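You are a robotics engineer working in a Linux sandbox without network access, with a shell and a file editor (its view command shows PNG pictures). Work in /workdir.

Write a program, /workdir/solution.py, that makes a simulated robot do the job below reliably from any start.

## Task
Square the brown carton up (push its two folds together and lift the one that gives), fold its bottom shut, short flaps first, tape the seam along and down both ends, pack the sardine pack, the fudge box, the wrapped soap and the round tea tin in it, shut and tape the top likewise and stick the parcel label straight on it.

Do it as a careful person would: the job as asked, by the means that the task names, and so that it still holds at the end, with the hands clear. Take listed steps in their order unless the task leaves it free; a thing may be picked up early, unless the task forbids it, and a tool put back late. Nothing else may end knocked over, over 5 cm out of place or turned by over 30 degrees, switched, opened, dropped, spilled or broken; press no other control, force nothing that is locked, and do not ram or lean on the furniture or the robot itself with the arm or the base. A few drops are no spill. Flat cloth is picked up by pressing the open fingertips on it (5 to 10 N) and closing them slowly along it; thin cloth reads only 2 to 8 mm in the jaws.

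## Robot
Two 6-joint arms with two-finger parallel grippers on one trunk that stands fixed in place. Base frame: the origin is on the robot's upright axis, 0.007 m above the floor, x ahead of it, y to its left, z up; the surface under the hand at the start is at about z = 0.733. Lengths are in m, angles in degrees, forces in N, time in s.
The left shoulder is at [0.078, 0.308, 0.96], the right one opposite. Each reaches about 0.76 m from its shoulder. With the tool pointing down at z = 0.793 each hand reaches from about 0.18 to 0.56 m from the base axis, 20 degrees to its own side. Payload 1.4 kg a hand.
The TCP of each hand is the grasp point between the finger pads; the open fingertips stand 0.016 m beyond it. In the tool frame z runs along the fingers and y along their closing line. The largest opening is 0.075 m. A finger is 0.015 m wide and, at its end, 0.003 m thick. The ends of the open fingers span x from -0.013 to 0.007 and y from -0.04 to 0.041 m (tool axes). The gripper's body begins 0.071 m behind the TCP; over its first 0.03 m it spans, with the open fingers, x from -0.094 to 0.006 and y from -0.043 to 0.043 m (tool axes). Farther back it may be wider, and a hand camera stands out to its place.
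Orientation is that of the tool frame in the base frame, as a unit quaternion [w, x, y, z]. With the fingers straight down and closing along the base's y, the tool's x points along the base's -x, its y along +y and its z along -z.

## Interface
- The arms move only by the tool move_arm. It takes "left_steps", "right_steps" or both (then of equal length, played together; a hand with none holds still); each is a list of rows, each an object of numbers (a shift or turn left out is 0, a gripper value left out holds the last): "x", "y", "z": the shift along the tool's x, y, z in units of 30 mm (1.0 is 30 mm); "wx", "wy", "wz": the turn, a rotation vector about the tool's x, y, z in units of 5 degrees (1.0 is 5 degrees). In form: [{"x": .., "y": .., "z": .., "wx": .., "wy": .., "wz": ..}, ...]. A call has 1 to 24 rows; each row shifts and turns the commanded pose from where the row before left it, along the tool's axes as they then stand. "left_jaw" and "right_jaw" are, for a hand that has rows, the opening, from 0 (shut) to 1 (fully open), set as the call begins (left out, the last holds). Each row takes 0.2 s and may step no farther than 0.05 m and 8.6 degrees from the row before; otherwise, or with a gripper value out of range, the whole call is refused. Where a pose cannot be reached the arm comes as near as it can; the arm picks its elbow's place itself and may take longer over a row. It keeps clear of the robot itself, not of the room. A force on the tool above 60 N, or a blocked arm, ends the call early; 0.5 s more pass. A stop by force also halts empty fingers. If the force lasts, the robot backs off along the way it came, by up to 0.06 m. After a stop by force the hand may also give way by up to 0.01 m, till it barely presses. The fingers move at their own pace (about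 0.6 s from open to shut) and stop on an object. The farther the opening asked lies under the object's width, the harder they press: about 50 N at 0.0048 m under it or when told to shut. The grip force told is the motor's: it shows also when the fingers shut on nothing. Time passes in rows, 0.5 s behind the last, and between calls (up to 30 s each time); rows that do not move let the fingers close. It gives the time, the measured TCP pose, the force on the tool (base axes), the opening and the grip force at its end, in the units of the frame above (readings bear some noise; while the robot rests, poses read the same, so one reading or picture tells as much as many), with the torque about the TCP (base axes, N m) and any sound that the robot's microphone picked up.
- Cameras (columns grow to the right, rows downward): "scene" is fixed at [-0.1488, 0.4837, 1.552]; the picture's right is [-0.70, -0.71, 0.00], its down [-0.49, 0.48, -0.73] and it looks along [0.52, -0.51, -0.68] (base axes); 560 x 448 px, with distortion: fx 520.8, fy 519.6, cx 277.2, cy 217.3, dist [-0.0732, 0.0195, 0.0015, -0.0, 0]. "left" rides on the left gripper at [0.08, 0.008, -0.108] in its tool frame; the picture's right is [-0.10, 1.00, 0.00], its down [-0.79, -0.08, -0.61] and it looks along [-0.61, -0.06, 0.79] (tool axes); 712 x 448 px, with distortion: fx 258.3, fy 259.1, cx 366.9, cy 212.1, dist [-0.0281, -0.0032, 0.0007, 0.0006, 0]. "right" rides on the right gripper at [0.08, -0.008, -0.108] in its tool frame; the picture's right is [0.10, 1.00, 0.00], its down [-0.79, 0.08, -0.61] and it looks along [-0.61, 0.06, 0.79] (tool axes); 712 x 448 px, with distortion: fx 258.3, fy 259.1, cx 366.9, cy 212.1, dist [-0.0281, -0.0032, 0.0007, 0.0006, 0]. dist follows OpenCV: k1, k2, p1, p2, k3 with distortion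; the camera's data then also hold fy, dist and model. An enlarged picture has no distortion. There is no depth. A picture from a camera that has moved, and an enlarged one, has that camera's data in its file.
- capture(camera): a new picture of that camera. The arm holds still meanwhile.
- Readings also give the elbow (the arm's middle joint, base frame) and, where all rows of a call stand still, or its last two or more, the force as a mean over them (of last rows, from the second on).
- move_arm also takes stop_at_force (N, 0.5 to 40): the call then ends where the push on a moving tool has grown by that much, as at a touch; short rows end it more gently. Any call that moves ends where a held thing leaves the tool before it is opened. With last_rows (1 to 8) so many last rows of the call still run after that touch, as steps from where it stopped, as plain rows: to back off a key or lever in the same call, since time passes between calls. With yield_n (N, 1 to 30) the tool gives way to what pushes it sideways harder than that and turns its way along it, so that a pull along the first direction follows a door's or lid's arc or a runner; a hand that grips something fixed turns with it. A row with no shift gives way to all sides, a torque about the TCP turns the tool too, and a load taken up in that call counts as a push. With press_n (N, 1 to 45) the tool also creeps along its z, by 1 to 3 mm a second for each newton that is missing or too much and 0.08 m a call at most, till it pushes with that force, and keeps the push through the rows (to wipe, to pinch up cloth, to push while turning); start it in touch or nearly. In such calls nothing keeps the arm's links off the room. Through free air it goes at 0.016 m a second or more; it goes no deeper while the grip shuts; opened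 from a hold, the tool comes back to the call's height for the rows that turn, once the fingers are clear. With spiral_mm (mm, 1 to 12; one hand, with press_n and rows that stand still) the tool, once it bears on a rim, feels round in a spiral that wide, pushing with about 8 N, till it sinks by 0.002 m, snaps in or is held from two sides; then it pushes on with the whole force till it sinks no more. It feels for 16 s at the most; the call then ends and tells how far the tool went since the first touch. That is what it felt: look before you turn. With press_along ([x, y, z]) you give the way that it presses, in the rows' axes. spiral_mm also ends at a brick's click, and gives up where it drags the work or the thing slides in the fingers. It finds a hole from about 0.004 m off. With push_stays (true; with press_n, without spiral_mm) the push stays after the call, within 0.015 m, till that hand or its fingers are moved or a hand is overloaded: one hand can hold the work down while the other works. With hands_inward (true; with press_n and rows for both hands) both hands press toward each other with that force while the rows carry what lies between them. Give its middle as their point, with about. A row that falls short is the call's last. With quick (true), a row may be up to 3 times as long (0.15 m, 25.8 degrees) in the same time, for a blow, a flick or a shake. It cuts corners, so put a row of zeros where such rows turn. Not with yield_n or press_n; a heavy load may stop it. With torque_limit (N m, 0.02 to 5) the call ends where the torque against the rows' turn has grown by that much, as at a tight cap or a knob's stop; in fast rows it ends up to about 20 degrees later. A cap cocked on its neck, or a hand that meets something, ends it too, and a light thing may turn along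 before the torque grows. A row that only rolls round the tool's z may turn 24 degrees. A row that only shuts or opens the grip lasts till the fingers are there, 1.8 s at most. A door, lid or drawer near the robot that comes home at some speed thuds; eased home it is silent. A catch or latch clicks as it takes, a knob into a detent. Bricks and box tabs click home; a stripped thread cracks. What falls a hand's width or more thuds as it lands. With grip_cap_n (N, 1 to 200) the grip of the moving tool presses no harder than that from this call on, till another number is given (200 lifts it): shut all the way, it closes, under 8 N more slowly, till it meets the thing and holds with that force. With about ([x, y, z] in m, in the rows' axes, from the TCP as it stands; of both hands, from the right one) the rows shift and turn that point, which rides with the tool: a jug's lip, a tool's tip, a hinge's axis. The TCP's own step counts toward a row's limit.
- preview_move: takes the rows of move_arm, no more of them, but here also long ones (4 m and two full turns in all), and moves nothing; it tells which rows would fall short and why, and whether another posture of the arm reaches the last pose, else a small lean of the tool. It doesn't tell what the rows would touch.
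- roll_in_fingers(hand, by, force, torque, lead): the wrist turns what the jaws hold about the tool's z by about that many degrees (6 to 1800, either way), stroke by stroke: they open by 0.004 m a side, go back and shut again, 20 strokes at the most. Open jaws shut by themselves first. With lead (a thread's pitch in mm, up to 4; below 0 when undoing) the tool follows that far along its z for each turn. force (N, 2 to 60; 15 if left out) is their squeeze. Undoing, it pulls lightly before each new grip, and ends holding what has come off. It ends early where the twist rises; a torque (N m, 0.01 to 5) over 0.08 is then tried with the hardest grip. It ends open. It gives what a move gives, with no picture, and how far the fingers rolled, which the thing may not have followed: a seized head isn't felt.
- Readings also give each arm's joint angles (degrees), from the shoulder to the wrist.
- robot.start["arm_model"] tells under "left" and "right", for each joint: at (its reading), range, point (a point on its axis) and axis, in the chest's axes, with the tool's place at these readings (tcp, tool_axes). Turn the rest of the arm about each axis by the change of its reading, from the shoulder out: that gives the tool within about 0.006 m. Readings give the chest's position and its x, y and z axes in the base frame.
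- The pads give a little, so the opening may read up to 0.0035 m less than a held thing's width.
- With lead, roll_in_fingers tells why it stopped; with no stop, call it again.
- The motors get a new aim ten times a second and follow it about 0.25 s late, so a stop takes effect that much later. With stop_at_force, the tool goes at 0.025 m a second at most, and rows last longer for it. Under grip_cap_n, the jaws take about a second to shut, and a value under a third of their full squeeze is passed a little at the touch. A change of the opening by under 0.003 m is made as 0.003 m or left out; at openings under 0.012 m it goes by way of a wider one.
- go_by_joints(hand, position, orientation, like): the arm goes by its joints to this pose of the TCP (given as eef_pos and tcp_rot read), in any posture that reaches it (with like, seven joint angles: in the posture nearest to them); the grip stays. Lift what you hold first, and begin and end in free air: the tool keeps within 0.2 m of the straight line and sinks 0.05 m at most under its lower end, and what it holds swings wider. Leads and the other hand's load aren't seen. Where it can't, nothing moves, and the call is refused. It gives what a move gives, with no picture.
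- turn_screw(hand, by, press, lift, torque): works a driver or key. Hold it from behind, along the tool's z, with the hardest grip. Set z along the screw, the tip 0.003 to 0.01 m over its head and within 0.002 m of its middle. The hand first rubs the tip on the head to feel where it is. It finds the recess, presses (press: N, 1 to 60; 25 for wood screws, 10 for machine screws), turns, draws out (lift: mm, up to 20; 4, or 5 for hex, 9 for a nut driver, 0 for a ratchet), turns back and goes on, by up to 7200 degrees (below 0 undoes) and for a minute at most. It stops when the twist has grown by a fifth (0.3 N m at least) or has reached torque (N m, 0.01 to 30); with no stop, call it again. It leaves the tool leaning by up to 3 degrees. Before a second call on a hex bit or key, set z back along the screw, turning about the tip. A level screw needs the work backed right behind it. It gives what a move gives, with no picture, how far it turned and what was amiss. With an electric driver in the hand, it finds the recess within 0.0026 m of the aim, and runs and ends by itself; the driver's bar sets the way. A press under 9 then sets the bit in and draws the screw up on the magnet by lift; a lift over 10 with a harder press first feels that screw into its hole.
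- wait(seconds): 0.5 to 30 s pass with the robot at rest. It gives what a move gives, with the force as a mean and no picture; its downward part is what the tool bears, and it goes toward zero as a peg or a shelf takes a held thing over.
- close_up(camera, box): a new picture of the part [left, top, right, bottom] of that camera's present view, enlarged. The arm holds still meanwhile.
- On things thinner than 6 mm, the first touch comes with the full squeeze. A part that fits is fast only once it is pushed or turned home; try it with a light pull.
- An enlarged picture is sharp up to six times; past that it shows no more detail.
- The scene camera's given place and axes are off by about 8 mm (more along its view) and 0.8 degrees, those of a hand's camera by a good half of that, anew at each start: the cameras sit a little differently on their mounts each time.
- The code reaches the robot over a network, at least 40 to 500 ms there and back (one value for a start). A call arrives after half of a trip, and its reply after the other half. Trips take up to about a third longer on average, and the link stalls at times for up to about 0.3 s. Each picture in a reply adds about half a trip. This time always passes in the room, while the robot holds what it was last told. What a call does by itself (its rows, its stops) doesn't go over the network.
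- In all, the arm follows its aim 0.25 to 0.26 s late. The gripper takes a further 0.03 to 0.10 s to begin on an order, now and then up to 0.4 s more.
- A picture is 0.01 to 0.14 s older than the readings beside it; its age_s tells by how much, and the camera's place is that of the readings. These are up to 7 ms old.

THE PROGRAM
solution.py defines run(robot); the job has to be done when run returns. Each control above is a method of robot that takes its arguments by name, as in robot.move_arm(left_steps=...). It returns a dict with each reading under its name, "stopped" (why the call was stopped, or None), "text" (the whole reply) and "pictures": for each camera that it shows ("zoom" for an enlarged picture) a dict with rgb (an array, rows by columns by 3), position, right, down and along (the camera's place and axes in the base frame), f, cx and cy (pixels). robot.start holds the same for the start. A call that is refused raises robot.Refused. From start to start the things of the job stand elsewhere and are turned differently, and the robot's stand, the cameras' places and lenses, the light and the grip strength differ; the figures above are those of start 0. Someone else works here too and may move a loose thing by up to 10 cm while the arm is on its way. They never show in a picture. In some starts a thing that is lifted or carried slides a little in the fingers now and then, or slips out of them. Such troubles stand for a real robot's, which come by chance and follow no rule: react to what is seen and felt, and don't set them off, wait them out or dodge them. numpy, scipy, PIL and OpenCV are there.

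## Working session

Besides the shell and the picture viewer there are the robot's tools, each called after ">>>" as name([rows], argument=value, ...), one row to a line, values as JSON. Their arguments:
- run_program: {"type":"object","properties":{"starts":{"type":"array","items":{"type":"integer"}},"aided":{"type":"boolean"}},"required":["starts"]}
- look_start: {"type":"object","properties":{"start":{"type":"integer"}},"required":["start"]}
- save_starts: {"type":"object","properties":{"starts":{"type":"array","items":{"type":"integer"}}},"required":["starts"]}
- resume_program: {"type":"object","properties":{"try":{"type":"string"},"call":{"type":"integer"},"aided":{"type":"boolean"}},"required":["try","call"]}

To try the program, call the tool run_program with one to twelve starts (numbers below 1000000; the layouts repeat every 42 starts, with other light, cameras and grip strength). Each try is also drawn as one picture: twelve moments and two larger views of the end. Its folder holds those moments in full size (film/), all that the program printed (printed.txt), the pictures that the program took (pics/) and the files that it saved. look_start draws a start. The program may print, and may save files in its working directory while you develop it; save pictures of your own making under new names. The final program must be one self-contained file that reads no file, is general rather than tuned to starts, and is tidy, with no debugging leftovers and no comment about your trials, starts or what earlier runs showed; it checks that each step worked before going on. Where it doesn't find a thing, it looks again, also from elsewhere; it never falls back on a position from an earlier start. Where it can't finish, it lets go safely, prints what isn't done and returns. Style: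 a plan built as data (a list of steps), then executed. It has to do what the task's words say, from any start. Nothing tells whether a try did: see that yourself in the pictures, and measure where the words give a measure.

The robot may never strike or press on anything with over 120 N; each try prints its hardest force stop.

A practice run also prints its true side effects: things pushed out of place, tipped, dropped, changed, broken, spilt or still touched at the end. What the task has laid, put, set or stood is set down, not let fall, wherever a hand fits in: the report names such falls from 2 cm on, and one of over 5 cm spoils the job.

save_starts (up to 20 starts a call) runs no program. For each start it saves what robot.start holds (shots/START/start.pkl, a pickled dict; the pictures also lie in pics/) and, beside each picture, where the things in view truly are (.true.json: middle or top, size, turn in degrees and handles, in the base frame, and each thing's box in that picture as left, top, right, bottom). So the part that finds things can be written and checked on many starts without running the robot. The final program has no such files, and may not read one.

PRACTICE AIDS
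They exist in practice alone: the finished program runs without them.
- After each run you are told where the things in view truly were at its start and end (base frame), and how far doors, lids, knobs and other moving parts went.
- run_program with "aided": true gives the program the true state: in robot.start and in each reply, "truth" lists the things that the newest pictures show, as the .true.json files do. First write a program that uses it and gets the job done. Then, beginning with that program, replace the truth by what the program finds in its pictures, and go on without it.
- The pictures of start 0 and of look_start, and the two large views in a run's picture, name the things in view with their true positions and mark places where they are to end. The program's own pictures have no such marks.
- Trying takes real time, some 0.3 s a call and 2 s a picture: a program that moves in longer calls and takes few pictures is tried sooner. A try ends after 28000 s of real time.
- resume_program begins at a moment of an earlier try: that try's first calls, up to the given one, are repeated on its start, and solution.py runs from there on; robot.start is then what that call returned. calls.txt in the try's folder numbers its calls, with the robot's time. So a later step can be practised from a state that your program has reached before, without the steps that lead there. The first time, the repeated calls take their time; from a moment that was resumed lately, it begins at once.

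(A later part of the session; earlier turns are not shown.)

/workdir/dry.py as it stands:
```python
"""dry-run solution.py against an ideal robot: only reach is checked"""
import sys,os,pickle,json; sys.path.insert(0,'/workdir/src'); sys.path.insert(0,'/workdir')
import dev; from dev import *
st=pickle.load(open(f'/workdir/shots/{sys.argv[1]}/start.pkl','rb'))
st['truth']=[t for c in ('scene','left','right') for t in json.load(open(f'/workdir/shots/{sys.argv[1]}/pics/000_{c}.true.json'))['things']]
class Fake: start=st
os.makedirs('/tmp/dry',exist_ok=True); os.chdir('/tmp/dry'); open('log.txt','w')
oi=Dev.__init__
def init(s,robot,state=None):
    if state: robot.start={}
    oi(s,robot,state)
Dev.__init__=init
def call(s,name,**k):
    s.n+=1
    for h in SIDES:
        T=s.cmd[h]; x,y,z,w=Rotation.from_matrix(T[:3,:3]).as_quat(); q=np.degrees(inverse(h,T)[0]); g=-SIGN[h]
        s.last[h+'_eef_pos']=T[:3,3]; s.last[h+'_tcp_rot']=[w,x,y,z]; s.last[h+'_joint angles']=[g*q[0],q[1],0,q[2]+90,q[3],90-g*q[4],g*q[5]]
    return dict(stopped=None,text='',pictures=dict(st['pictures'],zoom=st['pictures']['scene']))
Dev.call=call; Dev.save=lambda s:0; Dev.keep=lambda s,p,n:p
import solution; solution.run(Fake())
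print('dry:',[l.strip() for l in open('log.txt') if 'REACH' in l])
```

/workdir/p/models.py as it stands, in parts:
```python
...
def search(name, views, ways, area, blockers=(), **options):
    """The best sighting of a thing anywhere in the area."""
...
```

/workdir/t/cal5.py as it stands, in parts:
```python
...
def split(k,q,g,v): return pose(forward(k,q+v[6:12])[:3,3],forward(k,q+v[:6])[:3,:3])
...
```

View /workdir/v/a.png

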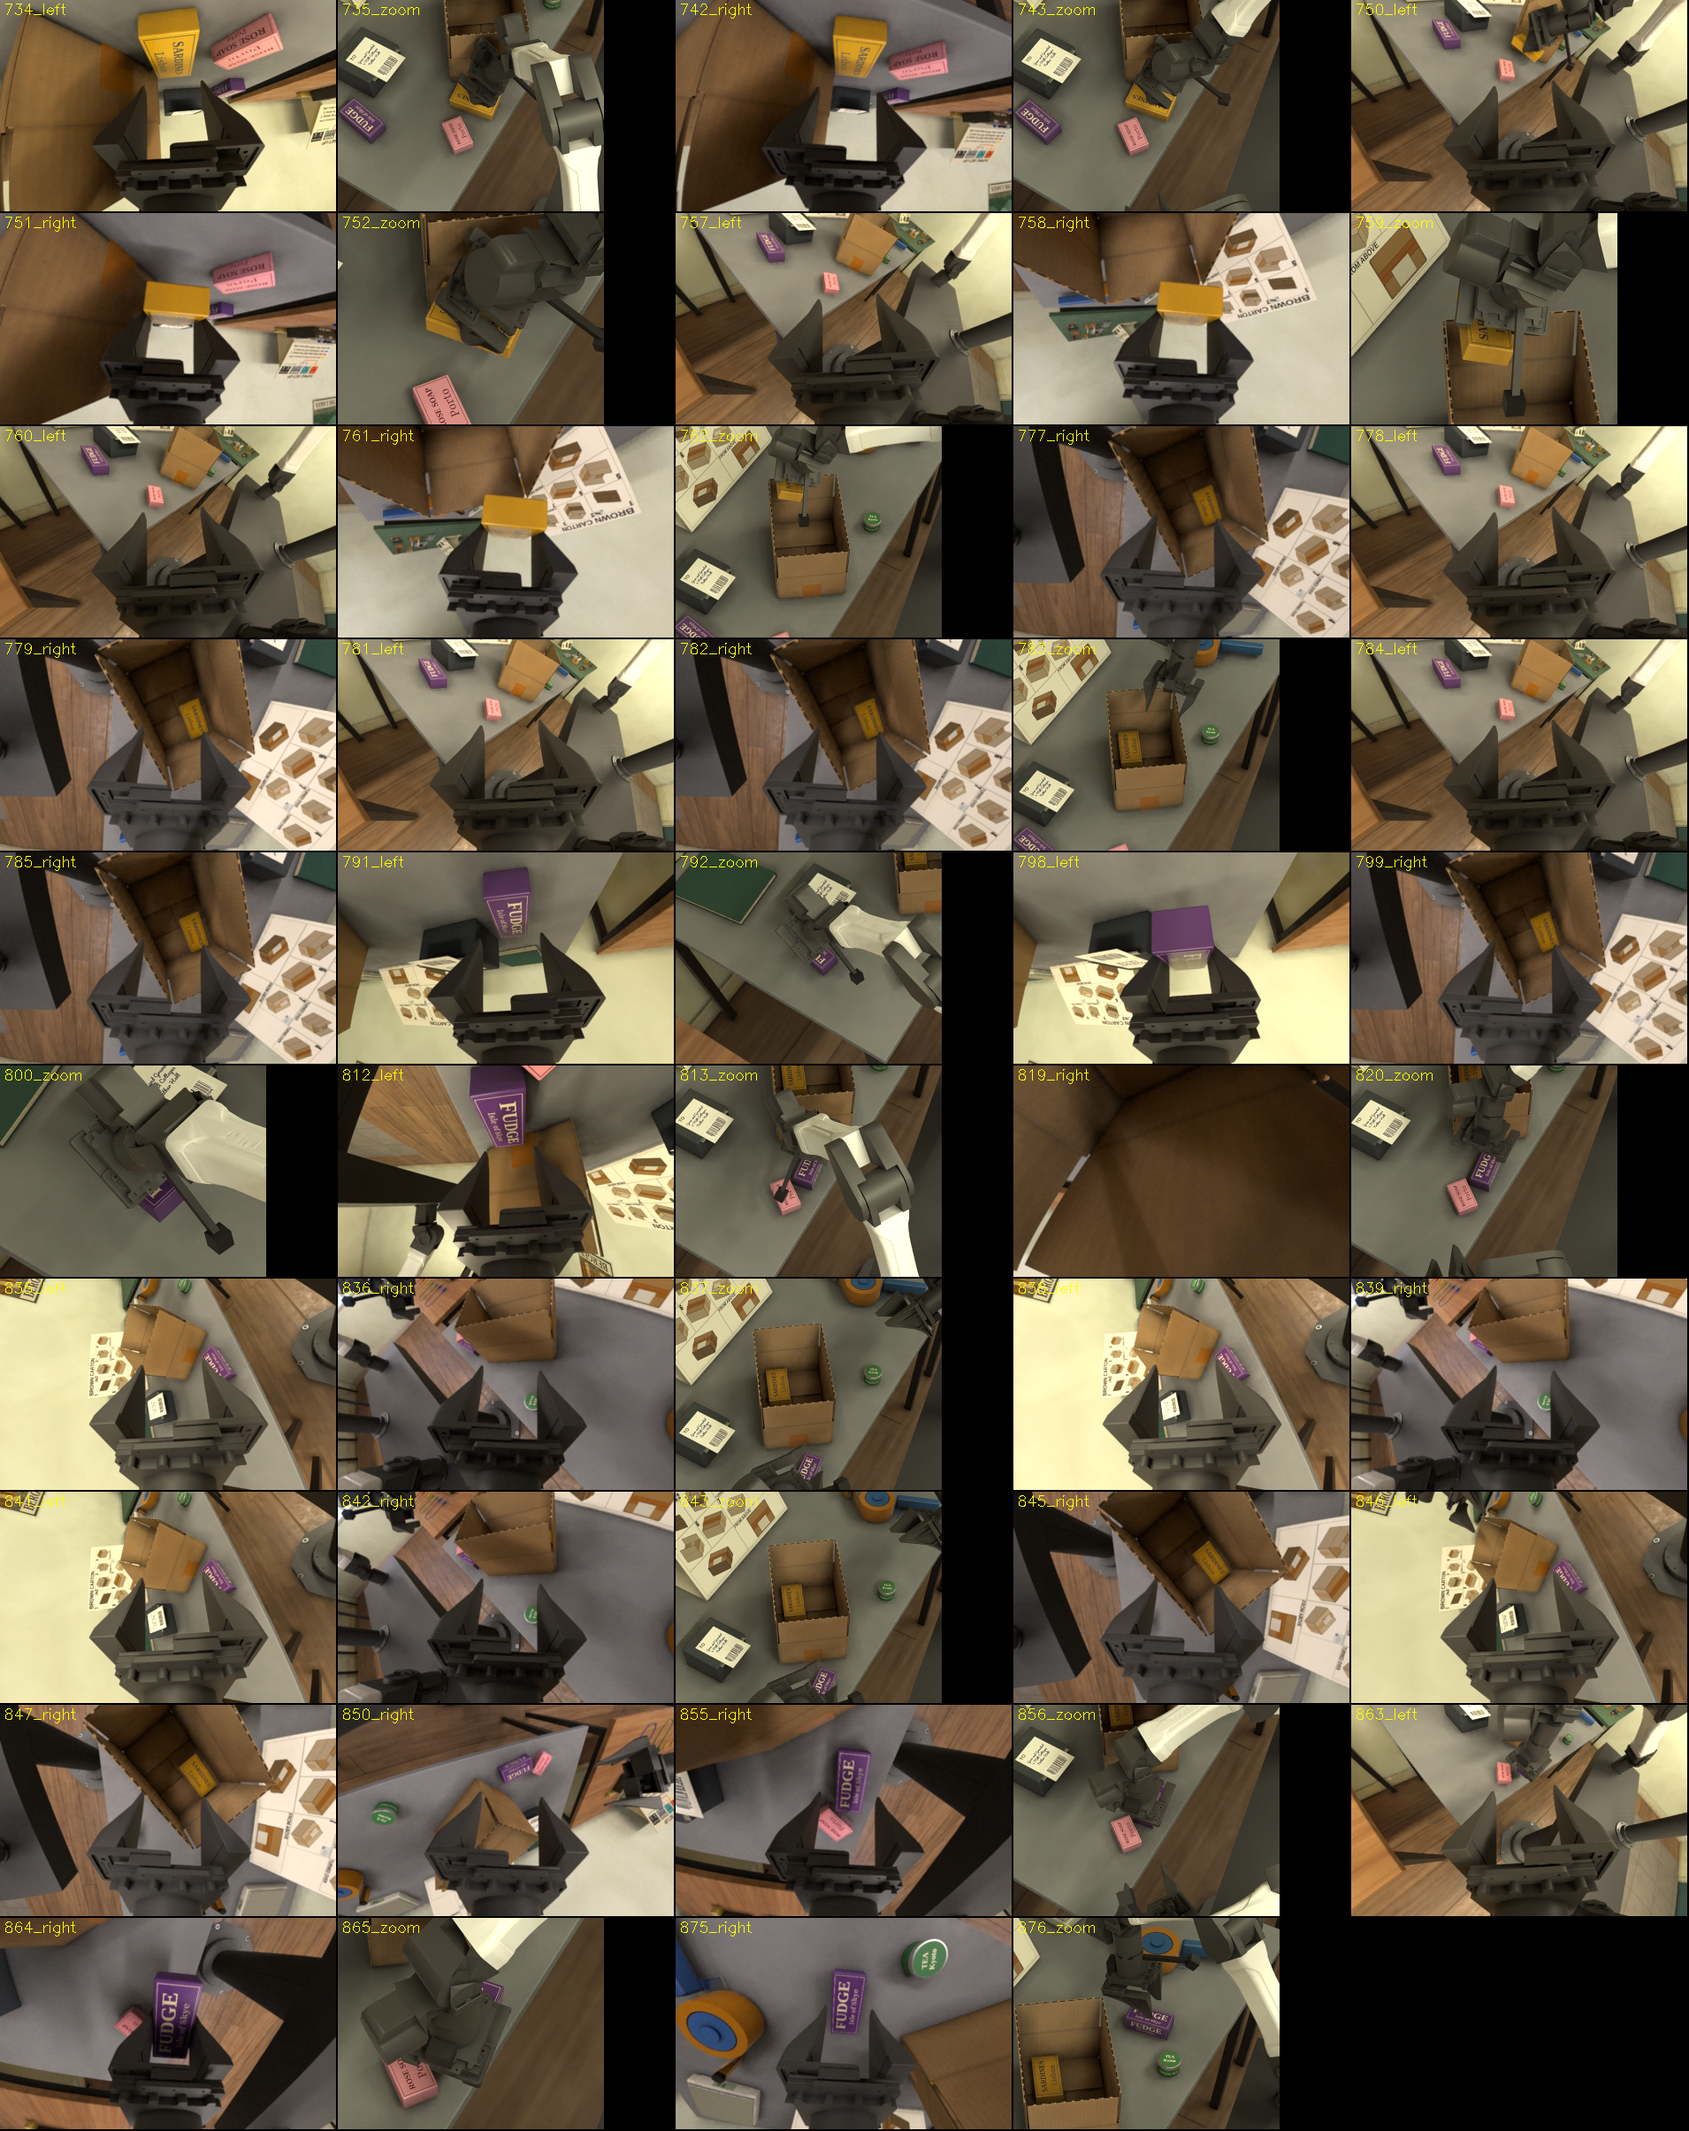

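```bash
cd /workdir; cat p/planner.py; cat p/arms.py
```

```text
from rig import *

# ---------------------------------------------------------------- planning moves

# One moment of a move: a pose for each candidate, the jaws' opening, the solids to keep off,
# those that the fingertips may touch, balls that cover what is held, and the other arm's joints.
Stage = namedtuple("Stage", "poses opening solids touched held other", defaults=((), np.zeros((0, 4)), None))
Choice = namedtuple("Choice", "cost side poses index")

# A hand's tips, the corners of its body and its camera.
HAND_ENDS = np.vstack([[*TIP, 0], hand_parts(0)[2], hand_parts(0)[4][-1]])


def tool_turns():
    """An even spread of tool orientations, from level to straight down."""
    n = np.arange(160) + 0.5
    z = 0.05 - 1.05 * n / len(n)
    ways = np.c_[np.sqrt(1 - z * z) * np.cos(2.39996 * n), np.sqrt(1 - z * z) * np.sin(2.39996 * n), z]
    return (axes(ways, X)[:, None] @ rot(Z, np.arange(0, 360, 20))).reshape(-1, 3, 3)


ANY_TURN = tool_turns()


def tip_at(point, R):
    """Tool poses that put the fingertips at the point."""
    return pose(point - R @ TIP, R)


def balls_round(solids, frame):
    """Balls that roughly cover solids, in the given frame."""
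    balls = []
    for solid in moved(inv(frame), solids):
        r = max(min(solid.half), 0.008)
        inside = np.maximum(np.array(solid.half) - r, 0) * (1 if solid.sides == 4 else 0.8)
        centres = grid(*[np.linspace(-h, h, int(2 * h / (r + 0.025)) + 2) if h > 0.005 else [0] for h in inside])
        balls.append(np.c_[apply(solid.pose, centres), np.full(len(centres), r)])
    return np.concatenate(balls)


def viewpoints(side, target, distances, elevations):
    """Tool poses whose camera sees the target just beyond the fingertips."""
    far, around, down, roll = grid(distances, range(0, 360, 15), elevations, range(0, 360, 20)).T
    looking = rot(Z, around) @ rot(Y, down + 90)
    return pose(target - far[:, None] * looking[:, :, 2], looking @ rot(Z, roll) @ rot(X, -18)) @ inv(MOUNT[side])


def stacked(stages):
    return np.array(np.broadcast_arrays(*[np.reshape(stage.poses, (-1, 4, 4)) for stage in stages]))


def cheapest(choices):
    return min(choices, key=lambda choice: choice[0])


class Planner(Rig):
    """Knows where the things are, and finds postures and ways that keep off them."""

    def __init__(self, robot):
        super().__init__(robot)
        self.table, self.things, self.mishaps = 0.74, {}, []

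    def solids(self, *but):
        """The things' solids. The room under the label's free end counts as one, so that no way leads through the label."""
        things = {name: thing for name, thing in self.things.items() if name not in but}
        shelter = [Solid(things["feeder"].pose @ pose(-0.037 * Z), (*LABEL[:2], 0.036))] if "feeder" in things else []
        return [solid for name, thing in things.items() for solid in shape(name, thing)] + shelter

    def cramp(self, side, Q, stage, room=None):
        """How much each ball of the arm lacks of its clearance at each joint vector: 0 for nothing, 1 at a touch.

        The robot keeps clear of itself by its readings, so there has to be room by those, too."""
        hand = np.vstack(hand_parts(stage.opening) + [stage.held])
        (centres, radii), as_read = self.arms[side].balls(Q, hand), AS_READ[side].balls(Q - self.arms[side].offsets, hand)[0]
        behind = np.ones(len(radii))
        behind[:len(hand)] = np.r_[TIP[2] - hand[:len(hand) - len(stage.held), 2], np.full(len(stage.held), 0.009)]
        want = np.clip(0.3 * behind, 0.004, 0.022) if room is None else np.full(len(radii), room)
        firm = (behind > 0.01) | (room is not None)
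        lack = np.maximum(1 - (centres[..., 2] - radii - self.table - 1.5 * (room or 0)) / want, 0) * firm
        lack = np.maximum(lack, 1.2 - (off_trunk(as_read, radii) - 0.4 * (room or 0) - self.wariness) / 0.024)
        flat = centres.reshape(-1, len(radii), 3)
        middles = flat.mean(0)
        sweep = np.linalg.norm(flat - middles, axis=2).max(0) + radii + want
        for solids, counted in ((stage.solids, True), (stage.touched, firm)):
            for solid in solids:
                near = np.flatnonzero((distance(middles, solid) < sweep) & counted)
                if len(near):
                    lack[..., near] = np.maximum(lack[..., near], 1 - (distance(centres[..., near, :], solid) - radii[near]) / want[near])
        big = np.flatnonzero((radii > 0.0075) | (behind < 0.005))
        own = big[big < len(hand)]
        upper = carry(self.arms[side].frames(Q)[1], np.outer([0, 0.06, 0.12, 0.18], [0, 0, 1, 0]))
        for others, size in ((upper, 0.045), (SHOULDER[side] + POLE, 0.062)):
            apart = np.linalg.norm(centres[..., own, None, :] - others[..., None, :, :], axis=-1).min(-1) - radii[own] - size
            lack[..., own] = np.maximum(lack[..., own], 1.5 - (apart - self.wariness) / 0.03)
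        if stage.other is not None:
            other = OTHER[side]
            theirs = np.vstack(hand_parts(self.opening(other)) + [self.load[other].balls])
            for mine, arm, q in ((centres, self.arms[other], stage.other), (as_read, AS_READ[other], stage.other - self.arms[other].offsets)):
                others, sizes = arm.balls(q, theirs)
                mine, others = mine[..., big, :], np.vstack([others, SHOULDER[other] + POLE])
                reach, sizes = (r + 0.008 * (r > 0.033) for r in (radii[big], np.r_[sizes, [0.056] * len(POLE)]))
                apart = np.sqrt(np.maximum((mine ** 2).sum(-1)[..., None] + (others ** 2).sum(-1) - 2 * mine @ others.T, 0))
                lack[..., big] = np.maximum(lack[..., big], 1 - ((apart - sizes).min(-1) - reach - self.wariness) / (0.03 + min(room or 0, 0.03)))
        return lack

    def rate(self, side, stages, prefer=0.0, stay=0.01, slack=np.inf):
        """What each candidate costs in reach and clearance; those that cannot come within slack of the best get no cost."""
        Q, margin = self.arms[side].inverse(stacked(stages))
        margin = np.minimum(margin, 84 - np.degrees(np.abs(Q[..., 4]))).min(0)
        cost = prefer + 2 * np.maximum(0, 1 - margin / 20) ** 2 + (12 - margin) * (margin < 2) + stay * ((Q[0] - self.aim[side]) ** 2).sum(-1)
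        cost = cost + 10 * (np.abs(np.diff(Q, axis=0)) > 2.2).any((0, 2))
        order, total = np.argsort(cost), np.full(len(cost), np.inf)
        for first in range(0, min(len(order), 1500), 150):
            batch = order[first:first + 150]
            if first and cost[batch[0]] > min(total.min() + slack, cost.min() + 10):
                break
            lack = np.array([self.cramp(side, q[batch], stage).max(-1) for q, stage in zip(Q, stages)])
            total[batch] = cost[batch] + 4 * lack.max(0) ** 2
            if total[batch].min() == total.min():  #D
                n = total[batch].argmin()  #D
                self.why = (side, round(total.min(), 2), "margin", round(margin[batch[n]]), "lack", lack[:, n].round(1), "q", np.degrees(Q[0, batch[n]]).round())  #D
        return total

    def choose(self, side, stages, prefer=0.0, stay=0.01):
        """The candidate that is best within reach and clear of things at all stages; rather not one that passes where the step has gone wrong before."""
        poses = stacked(stages)
        shunned = sum((np.exp(-(((poses - hands[side]) / [0.5, 0.5, 0.5, 0.04]) ** 2).sum((2, 3)).min(0)) for hands in self.mishaps), np.zeros(poses.shape[1]))
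        total = self.rate(side, stages, prefer + shunned, stay, -0.2)
        n = total.argmin()
        WHYS[total[n] - shunned[n]] = self.why  #D
        return Choice(total[n] - shunned[n], side, poses[:, n], n)

    def route(self, side, goal, stage):
        """Joint vectors, a row apart, along a smooth way to the goal that keeps off everything. A heavy load is kept low."""
        start, chance = self.aim[side], np.random.default_rng(int(10 * self.reply["time"]))

        def ways(bows, count):
            u = (0.5 - 0.5 * np.cos(np.linspace(0, math.pi, count)))[:, None]
            return start + u * (goal - start) + np.hstack([9 * u * (1 - u) ** 3, 16 * (u - u * u) ** 2, 9 * u ** 3 * (1 - u)]) @ bows

        ends = self.cramp(side, np.array([start, goal]), stage, 0.03)
        ends = np.maximum(ends, np.minimum(0.3, ends.max(1, keepdims=True)))
        places = self.arms[side].forward(np.array([start, goal]))[:, :3, 3]

        def costs(bows):
            Q = ways(bows, 26)[:, 1:-1]
            passed = self.arms[side].forward(Q)[..., None, :3, 3] - places
            away, lofty = np.linalg.norm(passed, axis=-1), np.maximum(passed[..., 2].min(-1) - 0.06, 0).max(-1) * (self.load[side].weight > 2)
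            lack = np.maximum(self.cramp(side, Q, stage, 0.03) - (ends * np.clip(1.1 - away[..., None] / 0.15, 0, 1)).max(-2), 0).max(-1)
            low = np.minimum(np.maximum(self.arms[side].limits()[0] + 0.1, [-3, -1.3, -1.2, -3, -1.3, -3]), np.minimum(start, goal))
            high = np.maximum(np.minimum(self.arms[side].limits()[1] - 0.1, [3, 3, 3, 3, 1.3, 3]), np.maximum(start, goal))
            beyond = np.maximum(0, np.maximum(low - Q, Q - high)).sum((1, 2))
            beyond += 10 * np.maximum(0, min(0.06, outreach(start), outreach(goal)) - outreach(Q)).sum(1)
            length = np.linalg.norm(np.diff(Q, axis=1) * [1, 1, 1, 0.5, 0.5, 0.3], axis=2).sum(1)
            return 5 * (lack ** 2).sum(1) + 20 * beyond + 3 * lofty, length, lack.max(1)

        raised = np.array([[0, -0.3, 0, 0.3, 0, 0], [0, 0, -0.3, 0.3, 0, 0], [0, -0.3, -0.1, 0, 0, 0], [0, -0.3, 0.15, 0, 0, 0]])
        bows = np.concatenate([np.zeros((1, 3, 6))] + [raised[:, None] * np.array(shares)[:, None] * size for size in (0.4, 1, 1.8)
                                                       for shares in ((1, 0, 0), (0, 0, 1), (0.8, 0, 0.8))])
        for width in (0.3, 0.2, 0.4, 0.15, 0.3, 0.1, 0.15, 0.07, 0.05, 0.03):
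            harm, length, worst = costs(bows)
            order = np.argsort(harm + length)
            best = bows[order[0]]
            if harm[order[0]] < 0.1:
                break
            noise = chance.normal(size=(50, 3, 6)) * width * chance.uniform(0.1, 1, (50, 3, 1))
            bows = np.concatenate([bows[order[:5]], bows[order[np.arange(50) % 5]] * chance.uniform(0.8, 1.1, (50, 1, 1)) + noise])
        if harm[order[0]] > 0.3:  #D
            log("   route", side, "harm", harm[order[0]], "worst", worst[order[0]], "ends", ends, "length", length[order[0]])  #D
        if worst[order[0]] > 0.9:
            raise Failed(f"the {side} arm has no free way")
        Q = ways(best, 100)
        far, turned = gap(self.arms[side].forward(Q[:-1]), self.arms[side].forward(Q[1:]))
        rows = np.r_[0, np.cumsum(np.max([far / 0.04, turned / 7, np.abs(np.diff(Q, axis=0)).max(1) / 0.17], 0))]
        at = np.linspace(0, rows[-1], int(rows[-1]) + 2)[1:]
        return np.transpose([np.interp(np.r_[at[:-1], rows[-1] - min(0.3, 0.3 * rows[-1]), rows[-1]], rows, column) for column in Q.T])

    def go(self, side, goal, opening=None, but=()):
        """Take a hand through free air to a pose."""
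        widest = max(self.opening(side), opening or 0)
        stage = Stage(goal, widest, self.solids(*but), (), self.load[side].balls, self.joints(OTHER[side]))
        self.bias[side] = np.zeros(6)
        self.play({side: self.route(side, self.arms[side].inverse(goal)[0], stage)}, jaws=None if opening is None else {side: opening})
        if not self.load[side].weight:
            self.learn_friction(side)

    def drawn_back(self, side, start, up):
        """A pose this much higher that the hand can go straight to. It may swing outwards to ease the wrist. A flap that it holds down is no hindrance."""
        x, y, swing = grid(*[(-0.06, -0.03, 0, 0.03, 0.06)] * 2, (0, 0.15, 0.3)).T
        turns = expm(np.outer(swing, unit(np.cross(start[:3, 3] - SHOULDER[side], Z))))
        goals, balls = tip_at(apply(start, TIP) + np.c_[x, y, 0 * x + up], turns @ start[:3, :3]), np.vstack(hand_parts(self.opening(side))[:2])
        solids = [solid for solid in self.solids() if abs(solid.pose[2, 1]) < 0.6 or (distance(carry(start, balls), solid) - balls[:, 3]).min() > 0.006]
        stages = [Stage(blend(start, goals, share), self.opening(side), (), solids, self.load[side].balls, self.joints(OTHER[side])) for share in (0.3, 0.6, 1)]
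        return self.choose(side, stages, 8 * np.hypot(x, y) + 4 * swing).poses[-1]

    def nearness(self, side, Q, points):
        """How near the arm comes to the points, at one joint vector or many."""
        return KDTree(points).query(self.arms[side].balls(Q, HAND_ENDS)[0])[0].min(-1)

    def lookout(self, side, target, far=0.42, aside=0.3, keep_off=None):
        """Take a hand out of the other's way, and away from any points given, to where its camera sees the target."""
        poses = viewpoints(side, target, far * np.array([0.7, 0.85, 1, 1.15, 1.3]), (35, 45, 55, 65, 75))
        eyes = (poses @ MOUNT[side])[:, :3, 3] - target
        prefer = (30 * (np.linalg.norm(eyes, axis=1) - far) ** 2 + 4 * (unit(eyes)[:, 2] - 0.75) ** 2
                  + 60 * np.maximum(0, aside - SIGN[side] * (poses[:, 1, 3] - target[1])) ** 2
                  + 200 * np.maximum(0, self.table + 0.24 - poses[:, 2, 3]) ** 2 + 200 * np.maximum(0, 0.15 - poses[:, 0, 3]) ** 2
                  + (np.maximum(0, 0.05 - off_trunk(carry(poses, HAND_ENDS), 0.016).min(1)) / 0.02) ** 2)
        Q, margin = self.arms[side].inverse(poses)
        fair = margin > min(0, margin.max() - 5)
        poses, prefer = poses[fair], prefer[fair]
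        parts = self.arms[side].balls(Q[fair], hand_parts(0)[3])[0] - target
        prefer += np.maximum(0, 1 - np.linalg.norm(np.cross(parts, unit(self.scene["position"] - target)), axis=2) / 0.2).mean(1) * 3
        if keep_off is not None:
            prefer += (np.maximum(0, 0.2 - self.nearness(side, Q[fair], keep_off)) / 0.04) ** 2
        stage = Stage(poses, OPEN, self.solids(), (), self.load[side].balls, self.joints(OTHER[side]))
        self.go(side, self.choose(side, [stage], prefer, 0.03).poses[0])
from geometry import *

# ---------------------------------------------------------------- the robot's build

SIDES = ("left", "right")
SIGN = {"left": 1.0, "right": -1.0}
OTHER = {"left": "right", "right": "left"}

# Joint vectors are in radians: base yaw, three pitches, wrist yaw, roll; all right-handed,
# and zero with the upper arm upright and the rest pointing ahead.
UPPER, FORE, FORE_UP, WRIST, HAND, HAND_SIDE = 0.264, 0.245, 0.06, 0.074, 0.1663, 0.044
LINKS = pose([[0, 0, 0], [0.02, 0, 0], [0, 0, UPPER], [FORE, 0, FORE_UP], [WRIST, 0, 0], [0, 0, 0]])
JOINT_AXES = (2, 1, 1, 1, 2, 0)
TOOL = pose([HAND, 0, -HAND_SIDE], np.column_stack([-Z, Y, X]))
SHOULDER = {side: np.array([0.06, 0.3 * SIGN[side], 0.96]) for side in SIDES}
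LOW = {"left": np.radians([-173, -88, -88, -88, -88, -118]), "right": np.radians([-148, -88, -88, -88, -88, -118])}
HIGH = {"left": np.radians([148, 118, 85, 88, 88, 118]), "right": np.radians([173, 118, 85, 88, 88, 118])}
STIFFNESS = np.array([80.0, 80, 80, 10, 10, 10])
FRICTION = np.radians([0.4, 1.0, 1.0, 1.2, 1.2, 1.2])
MOUNT = {side: pose([0.08, 0.008 * s, -0.108], axes([-0.61, -0.06 * s, 0.79], [-0.1 * s, 1, 0])) for side, s in SIGN.items()}
TRUE_AT = np.radians([0, 10, 16, 64, 0, 0])
TIP = np.array([-0.003, 0.0, 0.016])
ARM_BALLS = {1: np.array([(0, 0, 0.065, 0.042), (0, 0, 0.13, 0.042), (0, 0, 0.2, 0.042)]),
             2: np.array([(0, 0, 0, 0.055), (0.06, 0, 0.06, 0.045), (0.12, 0, 0.06, 0.038), (0.18, 0, 0.06, 0.038), (0.02, 0, 0.045, 0.08)]),
             3: np.array([(0, 0, 0, 0.045), (0.03, 0, 0.05, 0.035), (0.074, 0, 0.06, 0.037)])}
POLE = np.outer([-0.09, -0.04, 0.02], Z)
TRUNK = [Solid(pose([0, 0, 0.82]), (0.165, 0.42, 0.036)), Solid(pose([-0.05, 0, 1.2]), (0.05, 0.1, 0.4))]


def hand_parts(opening):
    """Balls (x, y, z, radius) in the tool frame that cover the two fingers, the body, the motor and the camera."""
    finger = []
    for s in (0.0, 0.2, 0.45, 0.7, 0.95):
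        r = 0.0015 + 0.011 * s
        finger += [(x, opening / 2 + r, 0.0145 - 0.078 * s, r) for x in np.linspace(0.005 - r, r - 0.010 - 0.078 * s, 2 + (s > 0.5))]
    return [np.array(finger), np.array(finger) * [1, -1, 1, 1],
            grid((-0.008, -0.044, -0.080), (-0.029, 0.029), [-0.085], [0.016]),
            grid([-0.044], [0], (-0.12, -0.15, -0.175), [0.032]),
            np.vstack([grid((0.005, 0.023, 0.041, 0.059), [0], [-0.122], [0.008]), (0.088, 0, -0.118, 0.018)])]


def carry(T, balls):
    """Centres of balls that ride on one pose or many."""
    return balls[:, :3] @ np.swapaxes(T[..., :3, :3], -1, -2) + T[..., None, :3, 3]


def outreach(q):
    """How far the wrist's middle is ahead of the arm's upright axis. Near that, the robot loses track of the posture."""
    pitches = np.cumsum(q[..., 1:4], -1)
    return 0.02 + np.sin(pitches) @ [UPPER, FORE_UP, 0] + np.cos(pitches) @ [0, FORE, WRIST]


class Arm:
    """An arm's geometry. Its trim holds the offsets of its joints, and nudges of its camera and of its stand.

    The stand is placed so that the offsets leave the TCP where it is read in the posture TRUE_AT.
    Joint vectors, poses and trims may be single or come in arrays."""

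    def __init__(self, side, trim=np.zeros(18)):
        self.side, self.offsets, self.mount = side, trim[..., :6], MOUNT[side] @ nudge(trim[..., 6:12])
        self.stand = pose(SHOULDER[side])
        read, bare = (self.forward(q)[..., :3, 3] for q in (TRUE_AT, TRUE_AT + self.offsets))
        self.stand = pose(read) @ nudge(trim[..., 12:]) @ pose(-bare) @ self.stand

    def frames(self, q):
        """Frames of the six links and of the tool."""
        q = np.asarray(q)
        T, frames, cos, sin = self.stand, [], np.cos(q), np.sin(q)
        for n, k in enumerate(JOINT_AXES):
            M = LINKS[n] + np.zeros(q.shape[:-1] + (1, 1))
            i, j = (k + 1) % 3, (k + 2) % 3
            M[..., i, i], M[..., j, j], M[..., j, i], M[..., i, j] = cos[..., n], cos[..., n], sin[..., n], -sin[..., n]
            T = T @ M
            frames.append(T)
        return frames + [T @ TOOL]

    def forward(self, q):
        return self.frames(q)[-1]

    def jacobian(self, q, point):
        """How a point of the tool shifts with each joint."""
        frames = self.frames(q)
        w = np.stack([F[..., :3, k] for F, k in zip(frames, JOINT_AXES)], -1)
        return np.cross(w, apply(frames[-1], point)[..., None] - np.stack([F[..., :3, 3] for F in frames[:6]], -1), axis=-2)

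    def inverse(self, T):
        """Joints for tool poses, and their least margin to a limit in degrees (below 0: out of reach)."""
        T = inv(self.stand) @ T
        x, y, z = (np.moveaxis(T[..., :3, k], -1, 0) for k in range(3))
        w = np.moveaxis(apply(T, [-HAND_SIDE, 0, -HAND]), -1, 0)
        q1 = np.arctan2(w[1], w[0])
        c, s = np.cos(q1), np.sin(q1)
        pitch = np.arctan2(-z[2], c * z[0] + s * z[1])
        q5 = np.arcsin(np.clip(c * z[1] - s * z[0], -1, 1))
        r = np.hypot(w[0], w[1]) - 0.02 - WRIST * np.cos(pitch)
        h = w[2] + WRIST * np.sin(pitch)
        fore, d = math.hypot(FORE, FORE_UP), np.hypot(r, h)
        bend = np.arccos(np.clip((d * d - UPPER ** 2 - fore ** 2) / (2 * UPPER * fore), -1, 1))
        q2 = np.arctan2(r, h) - np.arctan2(fore * np.sin(bend), UPPER + fore * np.cos(bend))
        q3 = bend - math.pi / 2 + math.atan2(FORE_UP, FORE)
        q4 = wrap(pitch - q2 - q3, 2 * math.pi)
        up = np.array([c * np.sin(pitch), s * np.sin(pitch), np.cos(pitch)])
        q = np.stack([q1, q2, q3, q4, q5, np.arctan2((up * y).sum(0), -(up * x).sum(0))], -1)
        low, high = self.limits()
        return q, np.minimum(np.degrees(np.minimum(q - low, high - q).min(-1)), 500 * np.minimum(UPPER + fore - d, outreach(q) - 0.03))

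    def limits(self):
        return LOW[self.side] + np.maximum(self.offsets, 0), HIGH[self.side] + np.minimum(self.offsets, 0)

    def balls(self, q, hand):
        """Centres and radii of the balls that cover the arm, after those of its hand."""
        frames = self.frames(q)
        groups = [(frames[6], hand)] + [(frames[k], balls) for k, balls in ARM_BALLS.items()]
        return np.concatenate([carry(*group) for group in groups], -2), np.concatenate([balls[:, 3] for _, balls in groups])

    def lumps(self, q, opening, own_camera):
        """Convex groups of balls that hide things from a camera."""
        frames = self.frames(q)
        parts = hand_parts(opening)
        parts[:3] = [part * [1, 1, 1, 0] + np.c_[0 * r, 0.3 * r * np.sign(part[:, 1]), 0 * r, 1.3 * r] for part in parts[:3] for r in [part[:, 3]]]
        groups = [(frames[6], part) for part in parts[:4 if own_camera else 5]]
        groups += [(frames[0], np.array([(0, 0, -0.1, 0.05), (0.01, 0, 0, 0.055)])), (frames[2], ARM_BALLS[2][:4]),
                   (frames[1], np.array([(0, 0, 0, 0.045), (0, 0, UPPER, 0.045)])), (frames[3], ARM_BALLS[3])]
        return [(carry(*group), group[1][:, 3] + (0.003 if own_camera else 0.01)) for group in groups]


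AS_READ = {side: Arm(side) for side in SIDES}


def off_trunk(centres, radii):
    """How far each ball is from the trunk. The robot gives its fingers a wider berth."""
    return np.min([distance(centres, solid) for solid in TRUNK], 0) - radii - 0.007 * (radii < 0.015)


def admissible(side, Q, opening):
    """The nearest joint vectors that the robot will take as a command."""
    for _ in range(2):
        room = off_trunk(*AS_READ[side].balls(Q[:, None] + 0.001 * np.eye(7, 6), np.vstack(hand_parts(opening)))).min(-1)
        slope = (room[:, :6] - room[:, 6:]) / 0.001
        Q = Q + slope * np.clip(0.006 - room[:, 6:], 0, 0.02) / ((slope ** 2).sum(1, keepdims=True) + 0.001)
    least = np.maximum(LOW[side], np.radians([-180, -90, -74, -90, -86, -120]))
    return np.clip(Q, least + 0.02, HIGH[side] - [0.02, 0.02, 0.02, 0.02, 0.05, 0.02])
```

```bash
cd /workdir; cat p/handler.py; cat t/dry.py
```

```text
from survey import *

# ---------------------------------------------------------------- keeping track of the things, picking and placing

FAIR, DOABLE = 3.0, 9.0
GUN_WEIGHT = 5.0


def ground(T, table):
    """The level frame on the table under a pose, with x along its heading."""
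    return pose([*T[:2, 3], table], rot(Z, heading(T[:3, 0])))


def lying(carton):
    return bool(abs(carton.pose[2, 2]) < 0.7)


def resting(carton, table):
    """The carton, let down or raised till it touches the table."""
    return carton._replace(pose=pose((table - corners(shape("carton", carton))[:, 2].min()) * Z) @ carton.pose)


def astray(name, one, other):
    """How far a thing in one state sticks out of where it is in the other."""
    first, second = (shape(name, thing) for thing in (one, other))
    points = np.concatenate([corners([s]) if s.sides == 4 else apply(s.pose, np.r_[np.eye(3), -np.eye(3)] * s.half) for s in first])
    return np.min([distance(points, solid) for solid in second], 0).max()


def cheapest_of(first_costs, plan, most=120):
    """Make plans in the order of their first costs for as long as that may pay. Gives the least sum of costs and its plan."""
    best = np.inf, None
    for n in np.argsort(first_costs)[:most]:
        if first_costs[n] + 0.5 < best[0]:
            cost, made = plan(n)
            best = cheapest([best, (first_costs[n] + cost, made)])
    return best


class Handler(Surveyor):
    """Keeps track of the things, which may be moved meanwhile, and of what the hands hold."""

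    def __init__(self, robot):
        super().__init__(robot)
        self.shut, self.packed = set(), {}

    @property
    def carton(self):
        return self.things["carton"]

    def find_near(self, name, views):
        """The best sighting of a loose thing where it was, or else round about."""
        thing, blockers = self.things[name], self.blockers(name)
        seen = refit(name, views, thing, blockers, form=np.full(len(thing.form), 0.02))
        if seen.score < SURE:
            area = np.repeat(thing.pose[:2, 3], 2) + [-0.16, 0.16, -0.16, 0.16]
            ways = [way._replace(form=thing.form) for way in stances(name, self.table)]
            seen = max(seen, search(name, views, ways, area, blockers, lift=0.003, form=np.full(len(thing.form), 0.02)), key=lambda s: s.score + 0.08 * (s is seen))
        return seen

    def review(self):
        """Look over the bench, and note which of the loose things have been moved."""
        names = (self.things.keys() & self.home.keys()) - {"carton", "leaflet", *self.packed}
        views = self.look() if names else []
        for name in names:
            seen = self.find_near(name, views)
            if seen.score > SURE and astray(name, seen.thing, self.things[name]) > 0.012:
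                peek("seen", self, name, views, seen)  #D
                self.things[name] = seen.thing

    def hold(self, side, name, thing, grip):
        """From now on the thing, given in the tool's frame, rides with the hand."""
        self.things.pop(name, None)
        weight, middle = (GUN_WEIGHT, apply(thing.pose, GUN_MIDDLE)) if name == "tape gun" else (0.8 * (name in GOODS), TIP)
        self.load[side] = Load(balls_round(shape(name, thing), pose()), weight, middle, TIP, name, thing, grip)

    def check_held(self, side):
        """See that the hand still has its thing, and how that sits in the jaws by now."""
        load, hand = self.load[side], self.hand(side)
        if self.opening(side) < 0.012:
            raise Failed(f"the {load.name} slipped out of the jaws")

        def slid(v, frame=hand):
            return load.thing._replace(pose=frame @ nudge(v) @ load.thing.pose)

        views = self.look(around=corners(shape(load.name, slid(np.zeros(6)))))
        result = fit(views, lambda v: shape(load.name, slid(v)), np.zeros(6), [0.006, 0.002, 0.006, 0.02, 0.15, 0.02], self.blockers(load.name), 0.006)
        peek("fit", load.name, views, result.eyes, shape(load.name, slid(result.values)), result.match)  #D
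        log("   held", load.name, result.match, result.count, mm(result.values[:3]), np.degrees(result.values[3:]).round(), peek("held", load.name, slid(result.values)))  #D
        if result.match > 0.4:
            self.hold(side, load.name, slid(result.values, pose()), load.grip @ inv(nudge(result.values)))

    def unload(self, side):
        load = self.load[side]
        if load.name:
            self.things[load.name] = load.thing._replace(pose=self.hand(side) @ load.thing.pose)
        self.load[side] = Load()

    def release(self, side, opening):
        """Let go, and open wider if the thing has turned and is wedged in the jaws."""
        self.unload(side)
        self.ease(side)
        for wider in (0, 0.007, 0.014):
            self.grip(side, opening + wider)
            log("   released", mm(self.opening(side)), self.reply[side + "_gripper_force"]) if wider or self.reply[side + "_gripper_force"] > 0.8 else None  #D
            if self.reply[side + "_gripper_force"] < 1.5:
                break

    def make_way(self, choice, solids=()):
        """Take the other hand away if it is near where this one is to go, or where these solids will be."""
        other, Q = OTHER[choice.side], self.arms[choice.side].inverse(choice.poses)[0]
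        passed = np.vstack([self.arms[choice.side].balls(Q, HAND_ENDS)[0].reshape(-1, 3), *[corners([solid]) for solid in solids]])
        if self.nearness(other, self.joints(other), passed) < 0.2:
            self.lookout(other, choice.poses[-1][:3, 3], 0.5, 0.42, passed)

    def fit_carton(self, views, guess, play):
        """Fit the carton, and try other angles for each flap that doesn't show clearly where it should."""
        options = dict(blockers=self.blockers("carton"), lift=0.002, tilt=1.0)
        seen = refit("carton", views, guess, form=play, **options)
        for n, hinge in enumerate(HINGES[1:], 1):
            if play[n] > 5 and seen.fit.proof[3 + n] < 28 and seen.score > SEEN:
                others = [refit("carton", views, bent(seen.thing, {hinge: a}), shift=0.003, twist=1, form=np.where(np.arange(9) == n, 15, 2),
                                spans=(20, 8, 4), **options) for a in range(0, 97, 24)]
                seen = max([seen] + others, key=lambda s: s.fit.proof.sum() + 7 * (s is seen))
        return seen

    def watch(self, *guesses, free=SIDES):
        """Look at the carton, and take the best fit from these guesses of its state. The free hands may move to see more."""
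        guesses = guesses or [self.carton]
        middle = guesses[0].pose[:3, 3]
        plays = [0.2 if end in self.shut else 4 * 2 ** (up * guesses[0].pose[2, 2]) for end, up in ENDS.items()]
        play = np.r_[1 if self.shut else 8, np.repeat(plays, 4)]
        for attempt in range(3):
            for side in free if attempt else ():
                self.lookout(side, middle, 0.3 + 0.12 * attempt, 0.3 - 0.1 * attempt)
            views = self.look(around=None if attempt else middle + 1.2 * (corners(shape("carton", guesses[0])) - middle))
            found = [self.fit_carton(views, guess, play) for guess in guesses]
            for guess in guesses if max(seen.score for seen in found) < 0.55 else ():
                way = guess._replace(pose=inv(ground(guess.pose, 0)) @ guess.pose)
                yaws = heading(guess.pose[:3, 0]) + np.arange(-80, 81, 10)
                for place in likely_places(views, shape("carton", way), np.repeat(middle[:2], 2) + [-0.2, 0.2, -0.2, 0.2], yaws, 3):
                    found.append(self.fit_carton(views, way._replace(pose=place @ way.pose), play))
            seen = max(found, key=lambda s: s.score + 0.03 * (s is found[0]))
            peek("seen", self, "carton", views, seen)  #D
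            if seen.score > 0.5 - 0.05 * attempt:
                self.things["carton"] = seen.thing
                return seen.thing
        raise Failed("the carton is not as it should be")

    def find_carton(self):
        """Find the carton, on whichever face it has come to rest and however far it is open."""
        stiff = flap_angles(self.carton, SHORT, "bottom").min() > 60
        ways = grid([90], (0, 90, 180, 270)) if stiff else grid((2, 25, 50, 75, 100), (90, 180))
        guesses = [bent(self.carton, {"corner": corner})._replace(pose=ground(self.carton.pose, 0) @ turn(X, roll)) for corner, roll in ways]
        return self.watch(*[resting(guess, self.table) for guess in [self.carton] + guesses])

    def check_still(self, carton, within=0.012):
        """With the hands about to touch it: see that the carton is where it was."""
        far, turned = gap(self.watch(carton, free=()).pose, carton.pose)
        if far > within or turned > 5:
            raise Failed("the carton was moved")

    def step_back(self, *sides):
        """Take hands to where they see the carton; first one that is far over on the other's side."""
        middle = self.carton.pose[:3, 3]
        for side in sorted(sides or SIDES, key=lambda side: min(-0.1, SIGN[side] * (self.point(side) - middle)[1])):
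            self.lookout(side, middle)

    def crowding(self, places, solids, others, room, overhang):
        """What it costs to move solids by each of these poses: for nearness to the others and to the rim of the free table."""
        balls = balls_round(solids, pose())
        centres = carry(places, balls)
        near = np.min([(distance(centres, solid) - balls[:, 3]).min(-1) for solid in others], 0)
        outward = unit(np.roll(self.free, -1, 0) - self.free)[:, ::-1] * [1, -1]
        beyond = (centres[..., :2] @ outward.T - (outward * self.free).sum(1)).max((-1, -2))
        return 6 * np.maximum(0, 1 - near / room) ** 2 + 20 * (near < 0) + 5 * (near < room / 4) + (np.maximum(0, beyond) / overhang) ** 2

    def come_to(self, choices, openings=(0.0, 0.0), most=DOABLE):
        """Take each hand through free air to the first pose of its choice, and settle it there."""
        for choice in choices:
            if choice.cost > most:
                raise Failed(f"the {choice.side} hand lacks reach or room")
        for choice, opening in zip(choices, openings):
            self.go(choice.side, choice.poses[0], opening)
        self.creep({choice.side: choice.poses[0] for choice in choices}, tries=2)
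from common import *
from survey import *
import copy
LAY=pickle.load(open('/workdir/t/lay.pkl','rb')); st=pickle.load(open('/workdir/shots/9/start.pkl','rb'))
def make(cls,n):
    class Fake:
        start=st; Refused=KeyError; t=0
        def move_arm(s,**k):
            s.t+=.7+.2*max([len(b) for a,b in k.items() if 'steps' in a]+[0]); r=dict(j.reply,stopped=None,text='',time=s.t)
            for h in SIDES:
                T=AS_READ[h].forward(j.aim[h]); r[h+'_eef_pos']=T[:3,3]; r[h+'_tcp_rot']=np.roll(Rotation.from_matrix(T[:3,:3]).as_quat(),1)
                if h+'_jaw' in k: r[h+'_grip_width']=max(k[h+'_jaw']*.075,getattr(j,'fake_width',.003))
            return r
        wait=move_arm
    class Dry(cls):
        def shoot(s,*a,**k): pass
        look=shoot
        def watch(s,*g,**k):
            if g: s.things['carton']=g[0]
            return s.carton
        def close_look(s,side,name): j.fake_width=2*GOODS[name][1][1] if name in GOODS else .022; return True
        def review(s): pass
        def check_held(s,side): pass
        def pinch(s,*a): j.fake_width=.003; cls.pinch(s,*a)
    j=Dry(Fake()); j.table,j.things=copy.deepcopy(LAY[n]); j.home=dict(j.things)
    feet=corners([s for s in j.solids() if s.colour]); j.free=cv2.convexHull(feet[feet[:,2]<j.table+.02,:2].astype(np.float32))[:,0].astype(float)
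    j.step_back(); return j
def from_ck(cls,path):
    j=make(cls,3)
    with open('/workdir/runs/'+path,'rb') as f: pickle.load(f); d=pickle.load(f)[0]
    j.__dict__.update(d); return j
def replay(cls,run,n,count=3):
    """A job in the state of the last checkpoint before call n, with the readings and the last pictures of call n; its real watch() is j.real_watch."""
    import harness,os,types
    ck=[f for f in sorted(glob.glob(f'/workdir/runs/{run}/ck*.pkl')) if int(f[-8:-4])<=n][-1]
    j=from_ck(cls,ck[14:]); shots=[]
    for k in range(n-count+1,n+1):
        d=pickle.load(open(f'/workdir/runs/{run}/shot{k:03d}.pkl','rb')); r=j.reply=d['last']; p=d['pic']
        cam=min(SIDES,key=lambda s:np.linalg.norm(np.array(r[s+'_eef_pos'])-p['position'])); cam=cam if np.linalg.norm(np.array(r[cam+'_eef_pos'])-p['position'])<.2 else 'scene'
        shots.append(j.snapshot(cam,p))
    j.restart(*SIDES); harness.H.T=d['T']; harness.H.job=j; j.true=harness.true_carton()
    j.look=lambda *a,**k:[j.view(s) for s in shots]; j.real_watch=types.MethodType(cls.watch,j); return j
```

```bash
cd /workdir; cat > x1.py <<'E'
import glob,re
for f in sorted(glob.glob('runs/1[23]?_start*/log.txt')):
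    if int(f[5:8])<126: continue
    L=open(f).read().split('\n'); out=[]; cur=None
    for l in L:
        m=re.search(r'   pack (\w+ \w+) ([\d.inf]+)',l)
        if m: cur=[m.group(1)[:5]+' %.1f'%float(m.group(2))]; out.append(cur)
        if 'STEP' in l: cur=None
        m=re.search(r"   pick (\w+ \w+) \('(\w+)', (?:np.float64\()?([\d.]+).*'lack', (?:array\()?(\[.*?\])",l)
        if m and cur is not None: cur.append(m.group(2)[0]+m.group(3)+m.group(4).replace(' ',''))
    bad=[' '.join(c) for c in out if len(c)>1 and float(re.match(r'.([\d.]+)',c[-1]).group(1))>2.5]
    if out: print(f[5:-8],len(out),' | '.join(bad))
E
python3 x1.py; grep -h "pick" runs/131_start57/log.txt | head -3 | cut -c1-220
```

```text
127_start31 4 
127_start32 4 
127_start33 4 
127_start34 4 
127_start35 5 
127_start37 4 
127_start38 4 
127_start39 4 
127_start40 4 
127_start41 7 
128_start109 3 
128_start43 4 
128_start45 4 
128_start62 5 
128_start63 4 
128_start64 5 
128_start65 4 
128_start69 4 
128_start77 5 
128_start78 6 
129_start110 4 
129_start42 5 
129_start44 4 
129_start46 4 
129_start48 4 
129_start49 4 
129_start50 4 
129_start55 4 
129_start61 4 
130_start151 4 
130_start51 4 
130_start52 4 
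130_start53 4 
130_start54 4 
130_start58 4 
130_start59 4 
130_start70 4 
130_start85 6 
130_start87 4 
131_start101 4 
131_start102 4 
131_start103 4 
131_start114 4 
131_start120 4 
131_start152 5 
131_start57 5 
131_start71 4 
131_start89 4 
131_start90 4 
131_start98 4 
51    pick tea tin ((l 0.2))
56    pick tea tin ((l 0))
443    pick tape gun ((r 0.6))
```

```bash
cd /workdir; cat > x1.py <<'E'
import glob,re
n=0
for f in sorted(glob.glob('runs/1[23]?_start*/log.txt')):
    if int(f[5:8])<126: continue
    L=open(f).read().split('\n'); out=[]; cur=None; oth=[]
    for l in L:
        m=re.search(r'   pack (\w+ \w+) ([\d.inf]+)',l)
        if m: cur=[m.group(1)[:5]+' %.1f'%float(m.group(2))]; out.append(cur)
        if 'STEP' in l: cur=None
        m=re.search(r"   (pick|put) (\w+ \w+) \(\((\w) ([\d.]+)(.*?)\)\)",l)
        if m and cur is not None and m.group(1)=='pick': cur.append((m.group(3),float(m.group(4)),m.group(5)[:40]))
        elif m and float(m.group(4))>3.5: oth.append(l[:90])
    n+=len(out)
    bad=[c for c in out if len(c)>1 and max(x[1] for x in c[1:])>2.5]
    for b in bad: print(f[5:-8],b)
    for o in oth: print('      ',f[5:-8],o)
print(n)
E
python3 x1.py | cut -c1-230
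```

```text
213
```

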